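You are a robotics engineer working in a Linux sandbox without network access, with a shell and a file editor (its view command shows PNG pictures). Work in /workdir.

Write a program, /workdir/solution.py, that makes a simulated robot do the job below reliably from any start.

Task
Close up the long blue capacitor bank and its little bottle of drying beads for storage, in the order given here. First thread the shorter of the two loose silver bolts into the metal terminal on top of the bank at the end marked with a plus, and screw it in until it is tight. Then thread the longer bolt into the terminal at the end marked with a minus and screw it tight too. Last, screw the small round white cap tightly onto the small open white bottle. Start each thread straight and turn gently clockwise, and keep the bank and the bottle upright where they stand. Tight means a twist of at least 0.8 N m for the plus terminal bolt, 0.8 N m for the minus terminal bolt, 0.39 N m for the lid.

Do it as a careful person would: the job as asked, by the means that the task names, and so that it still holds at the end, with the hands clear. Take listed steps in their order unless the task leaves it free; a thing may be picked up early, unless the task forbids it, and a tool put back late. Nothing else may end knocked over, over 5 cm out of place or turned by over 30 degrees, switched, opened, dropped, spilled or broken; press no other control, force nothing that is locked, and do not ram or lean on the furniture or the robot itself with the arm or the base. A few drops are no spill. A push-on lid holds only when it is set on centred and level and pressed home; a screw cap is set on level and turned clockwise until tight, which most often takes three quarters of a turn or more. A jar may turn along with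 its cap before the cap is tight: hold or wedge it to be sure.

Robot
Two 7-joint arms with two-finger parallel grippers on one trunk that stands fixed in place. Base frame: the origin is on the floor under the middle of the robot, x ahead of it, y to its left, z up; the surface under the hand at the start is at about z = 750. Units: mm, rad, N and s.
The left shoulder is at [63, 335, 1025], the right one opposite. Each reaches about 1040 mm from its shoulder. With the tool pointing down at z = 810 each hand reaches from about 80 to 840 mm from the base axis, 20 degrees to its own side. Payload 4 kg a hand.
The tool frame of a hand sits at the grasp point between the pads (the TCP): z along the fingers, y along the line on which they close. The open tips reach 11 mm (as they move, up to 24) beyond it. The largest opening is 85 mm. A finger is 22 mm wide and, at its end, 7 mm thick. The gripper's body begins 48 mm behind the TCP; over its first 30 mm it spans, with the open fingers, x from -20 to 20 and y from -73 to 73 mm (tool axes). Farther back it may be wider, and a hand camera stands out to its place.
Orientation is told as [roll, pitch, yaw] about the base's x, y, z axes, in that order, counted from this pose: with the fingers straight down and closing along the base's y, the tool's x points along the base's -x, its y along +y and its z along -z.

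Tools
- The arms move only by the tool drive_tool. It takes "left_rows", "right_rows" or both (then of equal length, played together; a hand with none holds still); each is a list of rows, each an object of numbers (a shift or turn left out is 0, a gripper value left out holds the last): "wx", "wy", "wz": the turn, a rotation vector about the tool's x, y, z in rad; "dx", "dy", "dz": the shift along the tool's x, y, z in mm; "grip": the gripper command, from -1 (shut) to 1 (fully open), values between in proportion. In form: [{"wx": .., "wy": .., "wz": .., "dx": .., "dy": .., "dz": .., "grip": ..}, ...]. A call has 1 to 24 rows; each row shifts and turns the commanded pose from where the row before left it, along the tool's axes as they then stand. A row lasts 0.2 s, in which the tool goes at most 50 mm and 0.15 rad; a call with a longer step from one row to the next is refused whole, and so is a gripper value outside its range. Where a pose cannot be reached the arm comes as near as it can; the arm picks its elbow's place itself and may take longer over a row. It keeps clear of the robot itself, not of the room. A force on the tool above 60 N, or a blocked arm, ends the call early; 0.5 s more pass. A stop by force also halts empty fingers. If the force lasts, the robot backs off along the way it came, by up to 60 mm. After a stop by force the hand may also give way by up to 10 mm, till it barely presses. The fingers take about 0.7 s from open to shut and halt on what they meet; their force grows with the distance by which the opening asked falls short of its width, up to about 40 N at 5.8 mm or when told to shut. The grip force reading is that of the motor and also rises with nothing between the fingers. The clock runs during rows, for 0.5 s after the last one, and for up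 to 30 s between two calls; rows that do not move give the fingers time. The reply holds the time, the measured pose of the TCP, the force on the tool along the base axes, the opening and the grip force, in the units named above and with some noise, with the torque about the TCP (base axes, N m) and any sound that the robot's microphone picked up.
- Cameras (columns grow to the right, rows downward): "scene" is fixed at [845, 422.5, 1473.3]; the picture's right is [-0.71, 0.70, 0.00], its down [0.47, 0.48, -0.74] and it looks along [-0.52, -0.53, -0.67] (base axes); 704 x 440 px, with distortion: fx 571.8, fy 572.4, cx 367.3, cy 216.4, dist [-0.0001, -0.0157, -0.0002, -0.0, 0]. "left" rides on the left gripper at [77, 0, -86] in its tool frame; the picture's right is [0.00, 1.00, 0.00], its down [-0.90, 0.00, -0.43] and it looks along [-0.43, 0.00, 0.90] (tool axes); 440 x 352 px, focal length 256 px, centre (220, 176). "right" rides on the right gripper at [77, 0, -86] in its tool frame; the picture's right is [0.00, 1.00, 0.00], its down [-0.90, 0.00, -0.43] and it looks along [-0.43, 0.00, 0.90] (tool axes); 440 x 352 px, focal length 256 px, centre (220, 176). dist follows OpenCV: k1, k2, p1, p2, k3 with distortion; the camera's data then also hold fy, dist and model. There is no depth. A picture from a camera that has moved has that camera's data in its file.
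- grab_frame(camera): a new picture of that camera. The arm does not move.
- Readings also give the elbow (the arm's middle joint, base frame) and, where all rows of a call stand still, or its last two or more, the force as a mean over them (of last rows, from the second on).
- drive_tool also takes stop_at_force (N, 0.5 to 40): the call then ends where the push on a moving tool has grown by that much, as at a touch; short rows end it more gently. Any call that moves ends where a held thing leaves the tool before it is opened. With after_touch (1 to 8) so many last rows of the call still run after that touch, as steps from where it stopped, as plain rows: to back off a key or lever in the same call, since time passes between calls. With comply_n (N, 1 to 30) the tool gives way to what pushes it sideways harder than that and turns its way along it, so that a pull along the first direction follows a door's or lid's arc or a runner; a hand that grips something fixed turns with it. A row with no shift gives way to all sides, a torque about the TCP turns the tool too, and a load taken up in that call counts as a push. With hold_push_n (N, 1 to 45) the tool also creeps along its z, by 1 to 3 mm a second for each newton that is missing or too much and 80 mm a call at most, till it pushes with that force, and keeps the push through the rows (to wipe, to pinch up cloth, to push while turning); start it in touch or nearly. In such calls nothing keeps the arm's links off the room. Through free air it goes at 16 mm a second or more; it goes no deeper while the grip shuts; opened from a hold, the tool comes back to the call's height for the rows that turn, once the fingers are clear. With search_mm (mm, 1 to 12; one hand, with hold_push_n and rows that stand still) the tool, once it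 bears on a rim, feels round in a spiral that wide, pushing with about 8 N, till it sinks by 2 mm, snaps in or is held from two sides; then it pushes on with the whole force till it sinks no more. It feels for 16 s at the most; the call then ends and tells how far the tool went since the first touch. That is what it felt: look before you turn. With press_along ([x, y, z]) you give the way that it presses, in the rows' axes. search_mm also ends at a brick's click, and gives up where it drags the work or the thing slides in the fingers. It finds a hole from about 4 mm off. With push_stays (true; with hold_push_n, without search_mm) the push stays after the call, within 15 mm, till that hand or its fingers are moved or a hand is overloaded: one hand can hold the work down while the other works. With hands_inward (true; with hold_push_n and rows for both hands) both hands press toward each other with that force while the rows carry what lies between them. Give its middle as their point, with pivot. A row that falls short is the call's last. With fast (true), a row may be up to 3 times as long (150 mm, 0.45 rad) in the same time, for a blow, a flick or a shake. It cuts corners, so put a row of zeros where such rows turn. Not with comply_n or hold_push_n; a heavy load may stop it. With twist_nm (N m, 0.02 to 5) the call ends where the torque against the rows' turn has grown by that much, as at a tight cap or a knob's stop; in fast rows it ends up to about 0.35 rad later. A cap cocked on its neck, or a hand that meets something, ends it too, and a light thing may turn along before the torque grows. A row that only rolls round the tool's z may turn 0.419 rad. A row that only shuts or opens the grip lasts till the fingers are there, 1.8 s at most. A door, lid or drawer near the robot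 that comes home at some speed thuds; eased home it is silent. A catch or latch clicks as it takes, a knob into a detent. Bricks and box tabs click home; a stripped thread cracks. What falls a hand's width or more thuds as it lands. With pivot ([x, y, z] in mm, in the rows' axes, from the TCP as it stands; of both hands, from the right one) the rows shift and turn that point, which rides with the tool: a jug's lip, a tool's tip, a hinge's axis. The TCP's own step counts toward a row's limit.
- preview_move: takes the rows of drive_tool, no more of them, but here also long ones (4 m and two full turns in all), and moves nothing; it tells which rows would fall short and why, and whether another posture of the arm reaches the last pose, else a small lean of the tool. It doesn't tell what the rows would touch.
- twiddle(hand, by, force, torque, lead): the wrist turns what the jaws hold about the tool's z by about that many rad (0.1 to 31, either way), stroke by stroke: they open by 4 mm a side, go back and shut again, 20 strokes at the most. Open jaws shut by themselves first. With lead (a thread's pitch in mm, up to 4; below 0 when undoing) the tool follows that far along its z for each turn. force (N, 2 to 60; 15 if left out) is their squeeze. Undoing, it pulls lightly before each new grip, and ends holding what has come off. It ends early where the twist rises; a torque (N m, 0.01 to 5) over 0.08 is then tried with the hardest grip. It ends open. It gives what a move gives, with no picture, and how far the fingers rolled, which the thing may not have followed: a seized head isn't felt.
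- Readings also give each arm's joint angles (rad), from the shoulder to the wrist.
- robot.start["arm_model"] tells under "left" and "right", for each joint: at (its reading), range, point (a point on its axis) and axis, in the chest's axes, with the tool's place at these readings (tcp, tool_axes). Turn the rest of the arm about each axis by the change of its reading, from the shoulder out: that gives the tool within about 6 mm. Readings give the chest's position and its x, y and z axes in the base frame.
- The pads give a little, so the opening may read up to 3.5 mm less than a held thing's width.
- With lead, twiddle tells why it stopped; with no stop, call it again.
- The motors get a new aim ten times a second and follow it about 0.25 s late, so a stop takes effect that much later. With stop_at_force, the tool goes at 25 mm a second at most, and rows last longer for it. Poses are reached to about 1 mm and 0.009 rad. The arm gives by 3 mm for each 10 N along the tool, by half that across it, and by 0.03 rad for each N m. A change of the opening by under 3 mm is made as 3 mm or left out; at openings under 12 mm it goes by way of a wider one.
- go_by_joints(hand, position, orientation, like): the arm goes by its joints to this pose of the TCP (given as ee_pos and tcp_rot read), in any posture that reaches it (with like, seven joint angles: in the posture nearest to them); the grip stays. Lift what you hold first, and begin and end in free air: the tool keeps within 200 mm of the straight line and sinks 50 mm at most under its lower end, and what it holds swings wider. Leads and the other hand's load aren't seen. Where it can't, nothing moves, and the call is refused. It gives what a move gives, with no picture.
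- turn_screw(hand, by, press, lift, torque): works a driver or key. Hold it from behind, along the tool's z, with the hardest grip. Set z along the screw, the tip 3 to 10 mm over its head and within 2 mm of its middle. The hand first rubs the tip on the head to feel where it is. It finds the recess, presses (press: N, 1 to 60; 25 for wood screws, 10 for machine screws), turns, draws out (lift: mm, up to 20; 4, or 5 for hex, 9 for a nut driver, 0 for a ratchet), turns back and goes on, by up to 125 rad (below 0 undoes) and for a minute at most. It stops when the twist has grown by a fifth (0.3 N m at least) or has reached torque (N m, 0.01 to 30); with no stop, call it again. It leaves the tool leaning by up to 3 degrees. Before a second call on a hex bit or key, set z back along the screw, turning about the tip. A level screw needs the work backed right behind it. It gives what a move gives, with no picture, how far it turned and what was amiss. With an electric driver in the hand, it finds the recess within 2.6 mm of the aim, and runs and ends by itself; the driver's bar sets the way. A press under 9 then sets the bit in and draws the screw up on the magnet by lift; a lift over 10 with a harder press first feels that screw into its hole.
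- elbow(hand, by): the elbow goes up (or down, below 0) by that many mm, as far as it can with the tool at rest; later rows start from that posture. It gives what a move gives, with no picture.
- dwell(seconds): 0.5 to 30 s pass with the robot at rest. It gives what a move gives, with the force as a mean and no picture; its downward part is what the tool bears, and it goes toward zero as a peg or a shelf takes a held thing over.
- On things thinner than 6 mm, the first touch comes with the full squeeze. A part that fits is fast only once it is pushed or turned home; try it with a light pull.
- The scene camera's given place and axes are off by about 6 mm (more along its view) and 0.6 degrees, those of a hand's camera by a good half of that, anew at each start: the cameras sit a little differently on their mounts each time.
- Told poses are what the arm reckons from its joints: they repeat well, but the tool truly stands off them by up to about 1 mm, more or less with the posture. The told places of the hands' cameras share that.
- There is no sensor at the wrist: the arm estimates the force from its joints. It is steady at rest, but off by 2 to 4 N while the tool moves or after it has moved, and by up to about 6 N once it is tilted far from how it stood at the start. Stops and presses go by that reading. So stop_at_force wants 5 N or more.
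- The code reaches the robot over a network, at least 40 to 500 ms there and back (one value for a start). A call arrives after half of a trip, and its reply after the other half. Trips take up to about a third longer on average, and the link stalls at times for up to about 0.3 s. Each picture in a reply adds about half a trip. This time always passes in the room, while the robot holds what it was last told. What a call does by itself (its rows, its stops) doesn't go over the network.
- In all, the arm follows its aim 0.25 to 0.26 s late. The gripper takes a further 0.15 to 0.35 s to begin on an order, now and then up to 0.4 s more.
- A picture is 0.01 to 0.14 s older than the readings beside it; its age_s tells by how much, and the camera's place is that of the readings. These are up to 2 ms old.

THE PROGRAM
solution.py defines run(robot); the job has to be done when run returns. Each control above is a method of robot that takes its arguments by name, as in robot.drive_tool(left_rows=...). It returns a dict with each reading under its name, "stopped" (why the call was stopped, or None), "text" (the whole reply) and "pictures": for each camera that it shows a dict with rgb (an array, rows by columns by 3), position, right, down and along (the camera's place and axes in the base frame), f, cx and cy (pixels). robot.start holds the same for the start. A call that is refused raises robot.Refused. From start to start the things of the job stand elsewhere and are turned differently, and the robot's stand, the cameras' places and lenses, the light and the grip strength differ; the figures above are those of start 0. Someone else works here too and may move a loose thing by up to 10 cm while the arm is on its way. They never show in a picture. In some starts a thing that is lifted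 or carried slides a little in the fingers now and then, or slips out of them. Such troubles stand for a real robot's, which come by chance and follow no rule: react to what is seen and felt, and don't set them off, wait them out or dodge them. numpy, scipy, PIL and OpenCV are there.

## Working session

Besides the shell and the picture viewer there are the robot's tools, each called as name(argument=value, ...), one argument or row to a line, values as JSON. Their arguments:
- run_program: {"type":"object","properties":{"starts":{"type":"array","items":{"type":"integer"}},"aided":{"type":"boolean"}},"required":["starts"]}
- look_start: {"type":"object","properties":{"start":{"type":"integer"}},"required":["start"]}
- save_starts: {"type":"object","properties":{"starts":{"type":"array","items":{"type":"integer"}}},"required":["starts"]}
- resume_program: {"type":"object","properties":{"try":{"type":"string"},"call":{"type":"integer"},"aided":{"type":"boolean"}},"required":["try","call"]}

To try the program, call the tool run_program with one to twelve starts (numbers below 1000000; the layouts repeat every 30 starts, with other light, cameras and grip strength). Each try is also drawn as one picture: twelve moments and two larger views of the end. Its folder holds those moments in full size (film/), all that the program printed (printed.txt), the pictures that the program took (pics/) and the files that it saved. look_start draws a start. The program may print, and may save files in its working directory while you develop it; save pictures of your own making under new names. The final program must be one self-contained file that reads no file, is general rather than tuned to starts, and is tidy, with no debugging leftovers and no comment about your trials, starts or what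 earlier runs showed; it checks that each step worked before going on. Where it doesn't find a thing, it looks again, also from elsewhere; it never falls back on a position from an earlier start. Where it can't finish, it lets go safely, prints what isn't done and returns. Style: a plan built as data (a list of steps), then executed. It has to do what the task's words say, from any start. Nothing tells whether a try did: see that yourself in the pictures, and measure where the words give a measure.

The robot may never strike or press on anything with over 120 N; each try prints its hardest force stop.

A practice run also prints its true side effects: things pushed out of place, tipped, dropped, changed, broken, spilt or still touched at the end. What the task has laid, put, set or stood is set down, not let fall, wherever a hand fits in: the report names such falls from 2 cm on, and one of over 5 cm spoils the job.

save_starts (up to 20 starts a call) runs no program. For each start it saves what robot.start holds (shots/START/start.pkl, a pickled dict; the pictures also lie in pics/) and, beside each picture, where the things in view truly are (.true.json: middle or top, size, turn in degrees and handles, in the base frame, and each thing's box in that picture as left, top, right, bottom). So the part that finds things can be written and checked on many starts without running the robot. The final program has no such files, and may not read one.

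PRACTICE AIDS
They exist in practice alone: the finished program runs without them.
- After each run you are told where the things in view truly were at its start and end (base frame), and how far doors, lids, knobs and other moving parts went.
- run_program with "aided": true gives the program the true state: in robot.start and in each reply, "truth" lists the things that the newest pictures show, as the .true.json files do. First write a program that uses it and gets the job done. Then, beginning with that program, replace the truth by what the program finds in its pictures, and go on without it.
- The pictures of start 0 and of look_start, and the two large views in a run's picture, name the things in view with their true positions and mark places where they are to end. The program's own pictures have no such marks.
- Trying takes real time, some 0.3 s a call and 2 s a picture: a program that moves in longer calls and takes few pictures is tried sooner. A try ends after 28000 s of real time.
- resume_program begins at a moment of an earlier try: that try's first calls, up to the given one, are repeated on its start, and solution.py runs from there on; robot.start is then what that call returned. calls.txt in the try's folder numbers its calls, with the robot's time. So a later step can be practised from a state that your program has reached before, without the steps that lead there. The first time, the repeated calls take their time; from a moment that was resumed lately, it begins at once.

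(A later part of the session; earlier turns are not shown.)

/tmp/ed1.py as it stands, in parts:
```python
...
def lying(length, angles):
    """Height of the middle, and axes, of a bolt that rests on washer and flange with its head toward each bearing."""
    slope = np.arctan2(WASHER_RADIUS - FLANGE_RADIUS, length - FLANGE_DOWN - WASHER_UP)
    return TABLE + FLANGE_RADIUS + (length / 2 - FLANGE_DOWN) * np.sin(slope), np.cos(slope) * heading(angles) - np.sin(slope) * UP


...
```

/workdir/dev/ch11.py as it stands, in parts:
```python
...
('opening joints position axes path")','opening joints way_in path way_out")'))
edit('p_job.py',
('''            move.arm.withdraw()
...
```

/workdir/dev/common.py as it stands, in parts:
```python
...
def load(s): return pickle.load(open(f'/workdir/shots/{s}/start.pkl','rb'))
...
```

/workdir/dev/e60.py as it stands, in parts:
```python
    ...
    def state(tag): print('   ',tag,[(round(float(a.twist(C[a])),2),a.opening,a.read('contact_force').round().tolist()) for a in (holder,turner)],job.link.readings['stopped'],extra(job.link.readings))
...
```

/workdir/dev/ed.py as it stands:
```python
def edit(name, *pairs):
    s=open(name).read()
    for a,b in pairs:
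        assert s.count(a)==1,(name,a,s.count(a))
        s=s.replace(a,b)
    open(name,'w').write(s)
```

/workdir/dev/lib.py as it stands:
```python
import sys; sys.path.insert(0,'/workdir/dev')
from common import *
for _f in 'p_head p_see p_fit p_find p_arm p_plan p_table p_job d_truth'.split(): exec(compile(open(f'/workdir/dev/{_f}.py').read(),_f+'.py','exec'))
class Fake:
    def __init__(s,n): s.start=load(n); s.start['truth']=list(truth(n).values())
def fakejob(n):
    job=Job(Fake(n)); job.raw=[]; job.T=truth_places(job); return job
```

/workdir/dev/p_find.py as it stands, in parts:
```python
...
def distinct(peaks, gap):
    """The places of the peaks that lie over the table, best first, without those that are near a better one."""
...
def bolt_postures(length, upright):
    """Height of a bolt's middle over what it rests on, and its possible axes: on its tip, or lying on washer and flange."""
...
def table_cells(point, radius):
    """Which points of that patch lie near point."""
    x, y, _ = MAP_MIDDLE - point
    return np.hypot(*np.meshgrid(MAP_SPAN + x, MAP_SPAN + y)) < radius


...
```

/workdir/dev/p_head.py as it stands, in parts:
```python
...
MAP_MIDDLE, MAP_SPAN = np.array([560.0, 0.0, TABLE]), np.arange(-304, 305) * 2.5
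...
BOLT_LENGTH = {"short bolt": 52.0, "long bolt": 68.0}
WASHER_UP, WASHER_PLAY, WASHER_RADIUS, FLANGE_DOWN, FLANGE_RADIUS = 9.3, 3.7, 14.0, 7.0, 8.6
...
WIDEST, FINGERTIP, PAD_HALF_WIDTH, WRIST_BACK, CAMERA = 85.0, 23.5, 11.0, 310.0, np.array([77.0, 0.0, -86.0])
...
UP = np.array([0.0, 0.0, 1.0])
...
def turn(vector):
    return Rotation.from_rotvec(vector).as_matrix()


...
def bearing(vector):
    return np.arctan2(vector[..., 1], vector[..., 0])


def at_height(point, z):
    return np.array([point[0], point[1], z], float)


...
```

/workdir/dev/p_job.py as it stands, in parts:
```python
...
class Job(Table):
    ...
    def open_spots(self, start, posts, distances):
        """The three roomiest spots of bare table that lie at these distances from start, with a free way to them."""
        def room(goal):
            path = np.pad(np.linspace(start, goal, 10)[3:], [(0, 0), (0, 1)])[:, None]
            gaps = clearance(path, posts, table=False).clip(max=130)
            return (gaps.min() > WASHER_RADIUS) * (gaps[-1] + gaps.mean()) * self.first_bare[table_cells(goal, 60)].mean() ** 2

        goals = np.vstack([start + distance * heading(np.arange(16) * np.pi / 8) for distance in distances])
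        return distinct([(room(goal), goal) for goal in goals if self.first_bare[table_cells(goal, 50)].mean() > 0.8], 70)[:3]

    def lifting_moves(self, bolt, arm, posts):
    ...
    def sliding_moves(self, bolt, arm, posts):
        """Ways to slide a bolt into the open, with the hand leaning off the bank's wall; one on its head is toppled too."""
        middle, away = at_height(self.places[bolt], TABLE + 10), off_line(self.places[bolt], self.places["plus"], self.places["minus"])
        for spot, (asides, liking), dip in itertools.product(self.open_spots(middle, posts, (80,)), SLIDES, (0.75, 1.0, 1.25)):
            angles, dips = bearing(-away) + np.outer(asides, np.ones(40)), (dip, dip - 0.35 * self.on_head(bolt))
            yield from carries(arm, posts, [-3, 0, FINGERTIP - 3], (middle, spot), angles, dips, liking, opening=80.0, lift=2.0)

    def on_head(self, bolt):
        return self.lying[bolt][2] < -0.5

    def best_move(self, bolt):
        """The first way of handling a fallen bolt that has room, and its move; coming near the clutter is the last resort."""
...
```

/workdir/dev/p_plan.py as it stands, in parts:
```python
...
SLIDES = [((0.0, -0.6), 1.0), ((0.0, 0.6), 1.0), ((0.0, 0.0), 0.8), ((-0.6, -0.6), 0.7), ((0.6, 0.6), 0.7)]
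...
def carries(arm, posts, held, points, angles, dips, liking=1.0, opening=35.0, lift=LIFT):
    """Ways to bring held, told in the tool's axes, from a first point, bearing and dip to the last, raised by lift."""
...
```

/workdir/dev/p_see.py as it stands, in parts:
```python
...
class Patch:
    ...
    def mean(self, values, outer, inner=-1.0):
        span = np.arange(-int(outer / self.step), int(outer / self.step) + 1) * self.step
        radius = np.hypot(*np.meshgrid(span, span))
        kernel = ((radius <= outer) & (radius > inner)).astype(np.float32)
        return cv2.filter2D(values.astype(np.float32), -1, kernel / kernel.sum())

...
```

run_program(
  starts=[331,335,352,339],
  aided=true,
)

```text
start 331: the program ran to its end; ended at 1277 s after 517 calls; force stops 0; side effects: none; picture: runs/087_start331/film.png
truly, at the start (base frame, mm): supercapacitor bank middle [457.0, -52.0, 821.0], turned 93.0 degrees; silica gel bottle middle [455.0, 327.0, 782.0], turned 66.0 degrees; plus terminal bolt middle [380.0, -130.0, 776.0], turned 90.0 degrees; minus terminal bolt middle [380.0, 30.0, 784.0], turned 90.0 degrees; lid middle [370.0, 170.0, 756.0], turned 90.0 degrees; plus terminal washer middle [380.0, -130.0, 758.0], slid to -0.2 (shut 0.0, open 27.0); minus terminal nut middle [380.0, 30.0, 765.0], turned to 90.0 degrees (shut 0.0, open 12470.0); insulating tape middle [620.0, 200.0, 759.0], turned 90.0 degrees; minus terminal washer middle [380.0, 30.0, 758.0], slid to -0.2 (shut 0.0, open 43.0); steel parts dish middle [650.0, 395.0, 771.0], turned 90.0 degrees; nine-volt battery middle [718.0, 215.0, 774.0], turned 75.0 degrees; round battery middle [715.0, 290.0, 757.0], turned 78.0 degrees; nine-volt battery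 middle [730.0, 165.0, 774.0], turned 100.0 degrees; round battery middle [750.0, 290.0, 757.0], turned 98.0 degrees
truly, at the end (base frame, mm): supercapacitor bank middle [457.0, -52.0, 821.0], turned 93.0 degrees; silica gel bottle middle [455.0, 327.0, 782.0], turned 66.0 degrees; minus terminal bolt middle [447.0, 114.0, 919.0], turned 168.0 degrees; minus terminal nut middle [447.0, 114.0, 900.0], turned to 90.0 degrees (shut 0.0, open 12470.0); minus spring washer middle [447.0, 114.0, 896.0], slid to 0.3 (shut 0.0, open 44.0); minus terminal washer middle [447.0, 114.0, 894.0], slid to -0.1 (shut 0.0, open 43.0); lid middle [370.0, 170.0, 756.0], turned 90.0 degrees; black box lid middle [626.0, -534.0, 813.0], turned 105.0 degrees; insulating tape middle [620.0, 200.0, 759.0], turned 90.0 degrees; black storage box middle [626.0, -534.0, 789.0], turned 105.0 degrees; plus terminal bolt middle [466.0, -211.0, 911.0], turned -19.0 degrees; disc case lid middle [628.0, -540.0, 760.0], turned to -0.0 degrees (shut 0.0, open 175.0); plus terminal nut middle [466.0, -211.0, 900.0], turned to 90.0 degrees (shut 0.0, open 7862.0); plus terminal washer middle [466.0, -211.0, 894.0], slid to -0.1 (shut 0.0, open 27.0); clear disc case middle [628.0, -540.0, 754.0], turned 105.0 degrees; blank disc middle [713.0, -671.0, 811.0], turned -150.0 degrees
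truly, parts that move: plus terminal washer slides from 0 (shut) to 27 (open) mm: -0.2 at the start, -0.2 to 0 on the way, -0.1 at the end; minus terminal nut turns from 0 (shut) to 12470 (open) degrees: 90 at the start, 90 to 90 on the way, 90 at the end; minus terminal washer slides from 0 (shut) to 43 (open) mm: -0.2 at the start, -0.2 to -0.1 on the way, -0.1 at the end; disc case lid turns from 0 (shut) to 175 (open) degrees: -0 at the start, -0 to -0 on the way, -0 at the end; black probe-end clip lever turns from 0 (shut) to 38 (open) degrees: 3.1 at the start, 3.1 to 3.1 on the way, 3.1 at the end; red probe-end clip lever turns from 0 (shut) to 38 (open) degrees: 3.4 at the start, 3.4 to 3.4 on the way, 3.4 at the end; plus terminal nut turns from 0 (shut) to 7862 (open) degrees: 90 at the start, 90 to 90 on the way, 90 at the end; multimeter range dial turns from 0 (shut) to 180 (open) degrees: 54 at the start, 54 to 54 on the way, 54 at the end
Could not thread the short bolt into the plus terminal: the short bolt slipped from the fingers.
Could not thread the long bolt into the minus terminal: the left hand was stopped in row 2 (left hand): the force on the tool changed by as much as was asked; the commanded pose now lies on the row's line, as far along as the tool got.
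Both bolts and the cap are screwed on.

start 335: the program ran to its end; ended at 1517 s after 583 calls; force stops 0; side effects: none; picture: runs/087_start335/film.png
truly, at the start (base frame, mm): supercapacitor bank middle [453.0, -117.0, 821.0], turned -112.0 degrees; silica gel bottle middle [259.0, 183.0, 782.0], turned -91.0 degrees; plus terminal bolt middle [330.0, -180.0, 776.0], turned 90.0 degrees; plus terminal nut middle [330.0, -180.0, 765.0], turned to 90.0 degrees (shut 0.0, open 7862.0); plus terminal washer middle [330.0, -180.0, 758.0], slid to -0.2 (shut 0.0, open 27.0); minus terminal bolt middle [330.0, -20.0, 784.0], turned 90.0 degrees; minus terminal nut middle [330.0, -20.0, 765.0], turned to 90.0 degrees (shut 0.0, open 12470.0); minus terminal washer middle [330.0, -20.0, 758.0], slid to -0.2 (shut 0.0, open 43.0); lid middle [320.0, 120.0, 756.0], turned 90.0 degrees; insulating tape middle [570.0, 150.0, 759.0], turned 90.0 degrees; steel parts dish middle [600.0, 345.0, 771.0], turned 90.0 degrees; nine-volt battery middle [668.0, 165.0, 774.0], turned 75.0 degrees; multimeter middle [739.0, -235.0, 766.0], turned 83.0 degrees; round battery middle [665.0, 240.0, 757.0], turned 78.0 degrees; multimeter range dial middle [756.0, -237.0, 784.0], turned to 54.0 degrees (shut 0.0, open 180.0)
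truly, at the end (base frame, mm): supercapacitor bank middle [454.0, -118.0, 821.0], turned -112.0 degrees; silica gel bottle middle [259.0, 183.0, 782.0], turned -91.0 degrees; minus terminal bolt middle [391.0, -273.0, 919.0], turned 172.0 degrees; minus terminal nut middle [391.0, -273.0, 900.0], turned to 90.0 degrees (shut 0.0, open 12470.0); minus spring washer middle [391.0, -273.0, 896.0], slid to 0.3 (shut 0.0, open 44.0); minus terminal washer middle [391.0, -273.0, 894.0], slid to -0.1 (shut 0.0, open 43.0); plus terminal bolt middle [514.0, 29.0, 911.0], turned -148.0 degrees; plus terminal nut middle [514.0, 29.0, 900.0], turned to 90.0 degrees (shut 0.0, open 7862.0); plus terminal washer middle [514.0, 29.0, 894.0], slid to -0.1 (shut 0.0, open 27.0); steel parts dish middle [600.0, 345.0, 771.0], turned 90.0 degrees; black box lid middle [576.0, -584.0, 813.0], turned 105.0 degrees; black storage box middle [576.0, -584.0, 789.0], turned 105.0 degrees; disc case lid middle [578.0, -590.0, 760.0], turned to -0.0 degrees (shut 0.0, open 175.0); clear disc case middle [578.0, -590.0, 754.0], turned 105.0 degrees
truly, parts that move: plus terminal nut turns from 0 (shut) to 7862 (open) degrees: 90 at the start, 90 to 90 on the way, 90 at the end; plus terminal washer slides from 0 (shut) to 27 (open) mm: -0.2 at the start, -0.2 to 0 on the way, -0.1 at the end; minus terminal nut turns from 0 (shut) to 12470 (open) degrees: 90 at the start, 90 to 90 on the way, 90 at the end; minus terminal washer slides from 0 (shut) to 43 (open) mm: -0.2 at the start, -0.2 to 0 on the way, -0.1 at the end; multimeter range dial turns from 0 (shut) to 180 (open) degrees: 54 at the start, 54 to 54 on the way, 54 at the end; disc case lid turns from 0 (shut) to 175 (open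) degrees: -0 at the start, -0 to -0 on the way, -0 at the end; power strip switch turns from -11 (shut) to 11 (open) degrees: -11 at the start, -11 to -11 on the way, -11 at the end; black probe-end clip lever turns from 0 (shut) to 38 (open) degrees: 3.1 at the start, 3.1 to 3.1 on the way, 3.1 at the end
Could not find the cap: the cap is not to be seen.
Could not thread the short bolt into the plus terminal: the short bolt slipped from the fingers.
Could not thread the long bolt into the minus terminal: the long bolt slipped from the fingers.
Both bolts and the cap are screwed on.

start 352: the program ran to its end; ended at 2976 s after 944 calls; force stops 0; side effects: none; picture: runs/087_start352/film.png
truly, at the start (base frame, mm): supercapacitor bank middle [402.0, -132.0, 821.0], turned -95.0 degrees; silica gel bottle middle [399.0, 238.0, 782.0], turned 130.0 degrees; plus terminal bolt middle [330.0, -180.0, 776.0], turned 90.0 degrees; minus terminal bolt middle [330.0, -20.0, 784.0], turned 90.0 degrees; plus terminal nut middle [330.0, -180.0, 765.0], turned to 90.0 degrees (shut 0.0, open 7862.0); plus terminal washer middle [330.0, -180.0, 758.0], slid to -0.2 (shut 0.0, open 27.0); minus terminal nut middle [330.0, -20.0, 765.0], turned to 90.0 degrees (shut 0.0, open 12470.0); minus terminal washer middle [330.0, -20.0, 758.0], slid to -0.2 (shut 0.0, open 43.0); lid middle [320.0, 120.0, 756.0], turned 90.0 degrees
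truly, at the end (base frame, mm): supercapacitor bank middle [402.0, -132.0, 821.0], turned -95.0 degrees; silica gel bottle middle [399.0, 238.0, 782.0], turned 130.0 degrees; minus terminal bolt middle [387.0, -298.0, 919.0], turned -108.0 degrees; minus terminal nut middle [387.0, -298.0, 900.0], turned to 90.0 degrees (shut 0.0, open 12470.0); minus spring washer middle [387.0, -298.0, 896.0], slid to 0.3 (shut 0.0, open 44.0); minus terminal washer middle [387.0, -298.0, 894.0], slid to -0.1 (shut 0.0, open 43.0); plus terminal bolt middle [418.0, 26.0, 911.0], turned 156.0 degrees; plus terminal nut middle [418.0, 26.0, 900.0], turned to 90.0 degrees (shut 0.0, open 7862.0); plus terminal washer middle [418.0, 26.0, 894.0], slid to -0.1 (shut 0.0, open 27.0); black box lid middle [576.0, -584.0, 813.0], turned 105.0 degrees; black test probe middle [678.0, -393.0, 756.0], turned 57.0 degrees; black probe-end clip lever middle [708.0, -331.0, 761.0], turned to 3.1 degrees (shut 0.0, open 38.0); black probe-end clip middle [709.0, -328.0, 755.0], turned -101.0 degrees; black storage box middle [576.0, -584.0, 789.0], turned 105.0 degrees; red probe-end clip lever middle [724.0, -383.0, 764.0], turned to 3.4 degrees (shut 0.0, open 38.0); disc case lid middle [578.0, -590.0, 760.0], turned to -0.0 degrees (shut 0.0, open 175.0)
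truly, parts that move: plus terminal nut turns from 0 (shut) to 7862 (open) degrees: 90 at the start, 90 to 90 on the way, 90 at the end; plus terminal washer slides from 0 (shut) to 27 (open) mm: -0.2 at the start, -0.2 to -0.1 on the way, -0.1 at the end; minus terminal nut turns from 0 (shut) to 12470 (open) degrees: 90 at the start, 90 to 90.3 on the way, 90 at the end; minus terminal washer slides from 0 (shut) to 43 (open) mm: -0.2 at the start, -0.2 to 0 on the way, -0.1 at the end; disc case lid turns from 0 (shut) to 175 (open) degrees: -0 at the start, -0 to -0 on the way, -0 at the end; black probe-end clip lever turns from 0 (shut) to 38 (open) degrees: 3.1 at the start, 3.1 to 3.1 on the way, 3.1 at the end; red probe-end clip lever turns from 0 (shut) to 38 (open) degrees: 3.4 at the start, 3.4 to 3.4 on the way, 3.4 at the end; multimeter range dial turns from 0 (shut) to 180 (open) degrees: 54 at the start, 54 to 54 on the way, 54 at the end
Could not thread the short bolt into the plus terminal: the left hand was stopped in row 4 (left hand): the force on the tool changed by as much as was asked; the commanded pose now lies on the row's line, as far along as the tool got.
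Could not thread the long bolt into the minus terminal: the long bolt slipped from the fingers.
Could not stand the long bolt up if it lies: the long bolt cannot be stood up.
Could not stand the long bolt up if it lies: the long bolt cannot be stood up.
Both bolts and the cap are screwed on.

start 339: the program ran to its end; ended at 1857 s after 690 calls; force stops 0; side effects: none; picture: runs/087_start339/film.png
truly, at the start (base frame, mm): supercapacitor bank middle [515.0, -127.0, 821.0], turned 93.0 degrees; silica gel bottle middle [489.0, 160.0, 782.0], turned -80.0 degrees; lid middle [320.0, 120.0, 756.0], turned 90.0 degrees; insulating tape middle [570.0, 150.0, 759.0], turned 90.0 degrees; minus terminal bolt middle [330.0, -20.0, 784.0], turned 90.0 degrees; plus terminal bolt middle [330.0, -180.0, 776.0], turned 90.0 degrees; minus terminal nut middle [330.0, -20.0, 765.0], turned to 90.0 degrees (shut 0.0, open 12470.0); steel parts dish middle [600.0, 345.0, 771.0], turned 90.0 degrees; minus terminal washer middle [330.0, -20.0, 758.0], slid to -0.2 (shut 0.0, open 43.0); plus terminal nut middle [330.0, -180.0, 765.0], turned to 90.0 degrees (shut 0.0, open 7862.0); nine-volt battery middle [668.0, 165.0, 774.0], turned 75.0 degrees; plus terminal washer middle [330.0, -180.0, 758.0], slid to -0.2 (shut 0.0, open 27.0); round battery middle [665.0, 240.0, 757.0], turned 78.0 degrees; nine-volt battery middle [680.0, 115.0, 774.0], turned 100.0 degrees
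truly, at the end (base frame, mm): supercapacitor bank middle [515.0, -127.0, 821.0], turned 93.0 degrees; silica gel bottle middle [489.0, 160.0, 782.0], turned -80.0 degrees; minus terminal bolt middle [506.0, 40.0, 919.0], turned -27.0 degrees; minus terminal nut middle [506.0, 40.0, 900.0], turned to 90.0 degrees (shut 0.0, open 12470.0); minus spring washer middle [506.0, 40.0, 896.0], slid to 0.3 (shut 0.0, open 44.0); minus terminal washer middle [506.0, 40.0, 894.0], slid to -0.1 (shut 0.0, open 43.0); black box lid middle [576.0, -584.0, 813.0], turned 105.0 degrees; insulating tape middle [570.0, 150.0, 759.0], turned 90.0 degrees; black storage box middle [576.0, -584.0, 789.0], turned 105.0 degrees; lid middle [320.0, 120.0, 756.0], turned 90.0 degrees; disc case lid middle [578.0, -590.0, 760.0], turned to -0.0 degrees (shut 0.0, open 175.0); clear disc case middle [578.0, -590.0, 754.0], turned 105.0 degrees; plus terminal bolt middle [523.0, -286.0, 911.0], turned 103.0 degrees; blank disc middle [663.0, -721.0, 811.0], turned -150.0 degrees; blank disc middle [663.0, -720.0, 809.0], turned 170.0 degrees; plus terminal nut middle [523.0, -286.0, 900.0], turned to 90.0 degrees (shut 0.0, open 7862.0)
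truly, parts that move: minus terminal nut turns from 0 (shut) to 12470 (open) degrees: 90 at the start, 90 to 90 on the way, 90 at the end; minus terminal washer slides from 0 (shut) to 43 (open) mm: -0.2 at the start, -0.2 to 0 on the way, -0.1 at the end; plus terminal nut turns from 0 (shut) to 7862 (open) degrees: 90 at the start, 90 to 90 on the way, 90 at the end; plus terminal washer slides from 0 (shut) to 27 (open) mm: -0.2 at the start, -0.2 to -0 on the way, -0.1 at the end; disc case lid turns from 0 (shut) to 175 (open) degrees: -0 at the start, -0 to -0 on the way, -0 at the end; black probe-end clip lever turns from 0 (shut) to 38 (open) degrees: 3.1 at the start, 3.1 to 3.1 on the way, 3.1 at the end; red probe-end clip lever turns from 0 (shut) to 38 (open) degrees: 3.4 at the start, 3.4 to 3.4 on the way, 3.4 at the end; multimeter range dial turns from 0 (shut) to 180 (open) degrees: 54 at the start, 54 to 54 on the way, 54 at the end
Could not thread the short bolt into the plus terminal: the short bolt slipped from the fingers.
Could not stand the short bolt up if it lies: the right hand missed the short bolt.
Could not thread the long bolt into the minus terminal: the long bolt slipped from the fingers.
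Could not stand the long bolt up if it lies: the left hand was stopped in row 21 (left hand): the held thing left the tool; the commanded pose is now the measured one.
Both bolts and the cap are screwed on.
```

```bash
cd /workdir; for s in 335 352 339; do echo == $s; grep -E "LAID|SETBACK|_moves|pinched|bolt False" runs/087_start$s/log.txt | cut -c1-135 | head -70; done
```

```text
== 335
SETBACK the cap is not to be seen
LAID [324.48, -155.22, 759.3]
SETBACK the short bolt slipped from the fingers
  short bolt False [287.5, -140.0, 750.0] {'short bolt': 0.32, 'long bolt': 0.21}
   lifting_moves ['short bolt'] [(0.01, 'right', False, [295.0, -145.0, 764.0], [329.0, -480.0, 764.0])]
  short bolt False [329.02, -479.81, 750.0] {'short bolt': 0.33, 'long bolt': 0.23}
   lifting_moves ['short bolt'] [(0.69, 'right', True, [330.0, -481.0, 764.0], [330.0, -481.0, 759.0])]
LAID [339.96, -21.02, 759.3]
SETBACK the long bolt slipped from the fingers
  long bolt False [340.0, 10.0, 750.0] {'short bolt': 0.27, 'long bolt': 0.35}
   lifting_moves ['long bolt'] [(0.23, 'left', True, [341.0, 7.0, 764.0], [418.0, 192.0, 759.0])]
== 352
SETBACK the left hand was stopped in row 4 (left hand): the force on the tool changed by as much as was asked; the commanded pose now l
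LAID [413.69, 129.33, 759.3]
SETBACK the long bolt slipped from the fingers
  long bolt False [422.5, 162.5, 750.0] {'short bolt': 0.22, 'long bolt': 0.3}
   lifting_moves ['long bolt'] []
   sliding_moves ['long bolt'] [(0.75, 'left', False, [427.0, 177.0, 760.0], [458.0, 103.0, 760.0])]
  pinched [427.5, 180.9, 780.4] yaw [-0.11, 18.39, 85.89] F [-0.9, -0.2, 0.4] T [0.31, -0.16, 0.27] 7.6  []
  long bolt False [458.06, 103.37, 750.0] {'short bolt': 0.23, 'long bolt': 0.32}
   lifting_moves ['long bolt'] []
   sliding_moves ['long bolt'] [(0.25, 'left', False, [458.0, 103.0, 760.0], [458.0, 183.0, 760.0])]
  pinched [457.7, 106.1, 780.3] yaw [0.0, 18.51, 95.91] F [0.3, 0.3, -2.0] T [-0.17, -0.17, 0.03] 7.6  []
  long bolt False [457.78, 182.61, 750.0] {'short bolt': 0.28, 'long bolt': 0.35}
   lifting_moves ['long bolt'] []
   sliding_moves ['long bolt'] [(0.29, 'left', False, [457.0, 181.0, 760.0], [400.0, 125.0, 760.0])]
  pinched [455.8, 184.5, 780.5] yaw [0.0, 18.45, 109.89] F [3.3, 0.6, -0.6] T [-0.14, 0.34, 0.01] 7.6  []
  long bolt False [400.11, 124.55, 750.0] {'short bolt': 0.27, 'long bolt': 0.36}
   lifting_moves ['long bolt'] []
   sliding_moves ['long bolt'] [(0.47, 'left', False, [401.0, 126.0, 760.0], [475.0, 156.0, 760.0])]
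  pinched [400.1, 128.9, 780.3] yaw [-0.11, 18.68, 99.29] F [0.2, -0.8, -1.5] T [0.16, -0.03, -0.06] 7.6  []
  long bolt False [474.61, 156.21, 750.0] {'short bolt': 0.25, 'long bolt': 0.35}
   lifting_moves ['long bolt'] []
   sliding_moves ['long bolt'] [(0.06, 'left', False, [475.0, 157.0, 760.0], [401.0, 126.0, 760.0])]
  pinched [474.1, 160.3, 780.3] yaw [0.11, 18.74, 100.1] F [-0.1, 0.5, -0.5] T [-0.05, -0.06, 0.11] 7.6  []
  long bolt False [400.9, 126.06, 750.0] {'short bolt': 0.27, 'long bolt': 0.35}
   lifting_moves ['long bolt'] []
   sliding_moves ['long bolt'] [(0.62, 'left', False, [410.0, 128.0, 760.0], [353.0, 185.0, 760.0])]
  pinched [409.8, 131.1, 780.4] yaw [0.06, 18.39, 94.14] F [2.5, 1.5, -0.8] T [-0.15, 0.2, -0.23] 7.6  []
  long bolt False [353.41, 184.52, 750.0] {'short bolt': 0.25, 'long bolt': 0.3}
SETBACK the long bolt cannot be stood up
  long bolt False [345.0, 167.5, 750.0] {'short bolt': 0.23, 'long bolt': 0.28}
   lifting_moves ['long bolt'] []
   sliding_moves ['long bolt'] [(0.4, 'left', False, [356.0, 186.0, 760.0], [412.0, 129.0, 760.0])]
  pinched [357.0, 189.7, 780.0] yaw [0.11, 18.28, 76.32] F [2.4, 0.3, -0.8] T [0.05, 0.03, -0.01] 7.6  []
  long bolt False [412.43, 128.96, 750.0] {'short bolt': 0.27, 'long bolt': 0.34}
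   lifting_moves ['long bolt'] []
   sliding_moves ['long bolt'] [(0.53, 'left', False, [411.0, 127.0, 760.0], [354.0, 183.0, 760.0])]
  pinched [413.1, 129.6, 780.2] yaw [0.29, 18.22, 59.07] F [-1.1, 2.4, -1.6] T [-0.32, -0.17, 0.17] 7.6  []
  long bolt False [354.1, 183.35, 750.0] {'short bolt': 0.24, 'long bolt': 0.28}
   lifting_moves ['long bolt'] []
   sliding_moves ['long bolt'] [(0.43, 'left', False, [377.0, 177.0, 760.0], [451.0, 146.0, 760.0])]
  pinched [378.8, 180.3, 780.2] yaw [-0.29, 18.39, 70.36] F [-0.6, 1.4, -0.9] T [-0.07, -0.11, 0.15] 7.6  []
  long bolt False [451.4, 146.18, 750.0] {'short bolt': 0.25, 'long bolt': 0.33}
   lifting_moves ['long bolt'] []
   sliding_moves ['long bolt'] [(0.46, 'left', False, [450.0, 147.0, 760.0], [376.0, 177.0, 760.0])]
  pinched [450.7, 150.8, 780.2] yaw [-0.29, 17.99, 74.6] F [0.7, 3.3, 0.2] T [-0.16, -0.09, 0.24] 7.6  []
  long bolt False [375.86, 177.5, 750.0] {'short bolt': 0.28, 'long bolt': 0.33}
   lifting_moves ['long bolt'] []
   sliding_moves ['long bolt'] [(0.47, 'left', False, [375.0, 177.0, 760.0], [449.0, 146.0, 760.0])]
  pinched [376.2, 179.9, 780.6] yaw [0.52, 18.39, 70.82] F [0.6, 0.6, -1.3] T [-0.03, 0.22, -0.1] 7.6  []
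  long bolt False [449.31, 145.95, 750.0] {'short bolt': 0.25, 'long bolt': 0.34}
   lifting_moves ['long bolt'] []
   sliding_moves ['long bolt'] [(0.45, 'left', False, [453.0, 144.0, 760.0], [379.0, 174.0, 760.0])]
  pinched [454.2, 146.8, 780.2] yaw [0.11, 18.51, 72.48] F [0.0, -0.6, -1.9] T [0.2, -0.15, -0.1] 7.6  []
  long bolt False [379.43, 174.38, 750.0] {'short bolt': 0.26, 'long bolt': 0.32}
SETBACK the long bolt cannot be stood up
  long bolt False [380.0, 160.0, 750.0] {'short bolt': 0.26, 'long bolt': 0.3}
   lifting_moves ['long bolt'] []
   sliding_moves ['long bolt'] [(0.44, 'left', False, [384.0, 177.0, 760.0], [458.0, 147.0, 760.0])]
  pinched [383.5, 181.1, 781.1] yaw [0.17, 18.68, 102.33] F [2.4, -1.2, -1.0] T [0.32, 0.32, -0.09] 7.6  []
  long bolt False [457.85, 146.56, 750.0] {'short bolt': 0.26, 'long bolt': 0.36}
   lifting_moves ['long bolt'] [(0.0, 'right', False, [476.0, 131.0, 764.0], [617.0, -10.0, 764.0])]
  long bolt False [617.0, -10.13, 750.0] {'short bolt': 0.3, 'long bolt': 0.38}
   lifting_moves ['long bolt'] [(0.36, 'left', True, [618.0, -11.0, 764.0], [541.0, -196.0, 759.0])]
== 339
LAID [379.82, -174.71, 759.3]
SETBACK the short bolt slipped from the fingers
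  short bolt False [360.0, -137.5, 750.0] {'short bolt': 0.49, 'long bolt': 0.33}
   lifting_moves ['short bolt'] [(0.05, 'right', False, [368.0, -146.0, 764.0], [368.0, -346.0, 764.0])]
  short bolt False [367.57, -345.86, 750.0] {'short bolt': 0.26, 'long bolt': 0.18}
   lifting_moves ['short bolt'] [(0.55, 'right', True, [369.0, -335.0, 764.0], [454.0, -419.0, 759.0])]
SETBACK the right hand missed the short bolt
  short bolt False [362.5, -300.0, 750.0] {'short bolt': 0.44, 'long bolt': 0.3}
   lifting_moves ['short bolt'] [(0.7, 'right', True, [365.0, -308.0, 764.0], [365.0, -308.0, 759.0])]
LAID [359.84, -78.6, 759.3]
SETBACK the long bolt slipped from the fingers
  long bolt False [327.5, -97.5, 750.0] {'short bolt': 0.35, 'long bolt': 0.46}
   lifting_moves ['long bolt'] [(0.28, 'left', True, [337.0, -94.0, 764.0], [295.0, -137.0, 759.0])]
SETBACK the left hand was stopped in row 21 (left hand): the held thing left the tool; the commanded pose is now the measured one
  long bolt False [307.5, -92.5, 750.0] {'short bolt': 0.36, 'long bolt': 0.44}
   lifting_moves ['long bolt'] [(0.34, 'right', True, [306.0, -103.0, 764.0], [306.0, -103.0, 759.0])]
```

```bash
cd /workdir/dev && python - <<'E'
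from ed import edit
edit('p_job.py',
('''        for spot, (asides, liking), dip in itertools.product(self.open_spots(middle, posts, (80,)), SLIDES, (0.75, 1.0, 1.25)):
            angles, dips = bearing(-away) + np.outer(asides, np.ones(40)), (dip, dip - 0.35 * self.on_head(bolt))
            yield from carries(arm, posts, [-3, 0, FINGERTIP - 3], (middle, spot), angles, dips, liking, opening=80.0, lift=2.0)
''','''        spots = self.open_spots(middle, posts, (80, 160))[:2] + self.open_spots(middle, posts, (70,))
        for (rank, spot), (asides, liking), dip in itertools.product(enumerate(spots), SLIDES, (0.75, 1.0, 1.25)):
            angles, dips = bearing(-away) + np.outer(asides, np.ones(24)), (dip, dip - 0.35 * self.on_head(bolt))
            yield from carries(arm, posts, [-3, 0, FINGERTIP - 3], (middle, spot), angles, dips, liking * 0.4 ** rank, 80.0, 2.0)
'''),
('''        return distinct([(room(goal), goal) for goal in goals if self.first_bare[table_cells(goal, 50)].mean() > 0.8], 70)[:3]
''','''        rated = [(room(goal), goal) for goal in goals if self.first_bare[table_cells(goal, 50)].mean() > 0.8]
        return distinct(filter(by_score, rated), 70)[:3]
'''))
E
cat > t70.py <<'E'
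from lib import *
import time,sys
import lib
lib.LOG=open('/dev/null','w')
rng=np.random.default_rng(int(sys.argv[1]))
for p in [(427,177),(400,125),(376,177)]:
    j=fakejob(22); j.homes={b:j.places[b] for b in BOLT_LENGTH}; b='long bolt'; j.mounted['short bolt']='plus'; del j.places['short bolt']
    _,_,fb,cl=pickle.load(open('../runs/085_start350/state.pkl','rb'))
    X,Y=np.meshgrid(MAP_SPAN+MAP_MIDDLE[0],MAP_SPAN+MAP_MIDDLE[1]); fb=fb|((X>345)&(X<640)&(Y>-400)&(Y<100))|((X>345)&(X<560)&(Y>0)&(Y<400))
    j.first_bare=np.roll(fb,-40,1); j.clutter=[c-[100,0,0] for c in cl if c[0]>345]
    j.places[b]=np.array([*p,759.3]); j.lying[b]=bolt_postures(BOLT_LENGTH[b],False)[1][rng.integers(120)]
    t=time.time(); seq=[]
    for _ in range(5):
        try: f,m=j.best_move(b)
        except Setback: seq.append('X'); break
        seq.append(('s' if f==j.draw_out else 'l')+('U' if m.upright else '')+'%.2f'%m.merit+str(m.goal[:2].round()))
        if m.upright: break
        d=bearing(m.path[-1][1][:,0])-bearing(m.path[0][1][:,0]); j.lying[b]=turn(d*UP)@j.lying[b]
        j.places[b]=at_height(m.goal+(f!=j.draw_out)*(BOLT_LENGTH[b]/2-WASHER_UP)*j.lying[b],759.3)
    print(p,'>'.join(seq),int(time.time()-t),flush=True)
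E
python t70.py 1 & python t70.py 2; wait
```

```text
(427, 177) lU0.30[438. 143.] 37
(400, 125) s0.12[287.  12.]>l0.02[288. -73.]>lU0.16[ 288. -273.] 145
(427, 177) s0.31[458. 103.]>s0.19[571. -10.]>l0.04[ 639. -112.]>lU0.33[616. -56.] 221
(400, 125) lU0.43[283. 268.] 36
(376, 177) l0.00[272. 246.]>lU0.08[349. 431.] 75
(376, 177) l0.03[376. 202.]>lU0.19[291. 286.] 73
```

```bash
cd /workdir/dev && cp p_*.py bak10/ && ./final.sh && cp ../solution.py bak10/solution_088.py
```

```text
unused name origin
unused name righting
undefined set()
1670 lines; longest 143 over 130: 17
```

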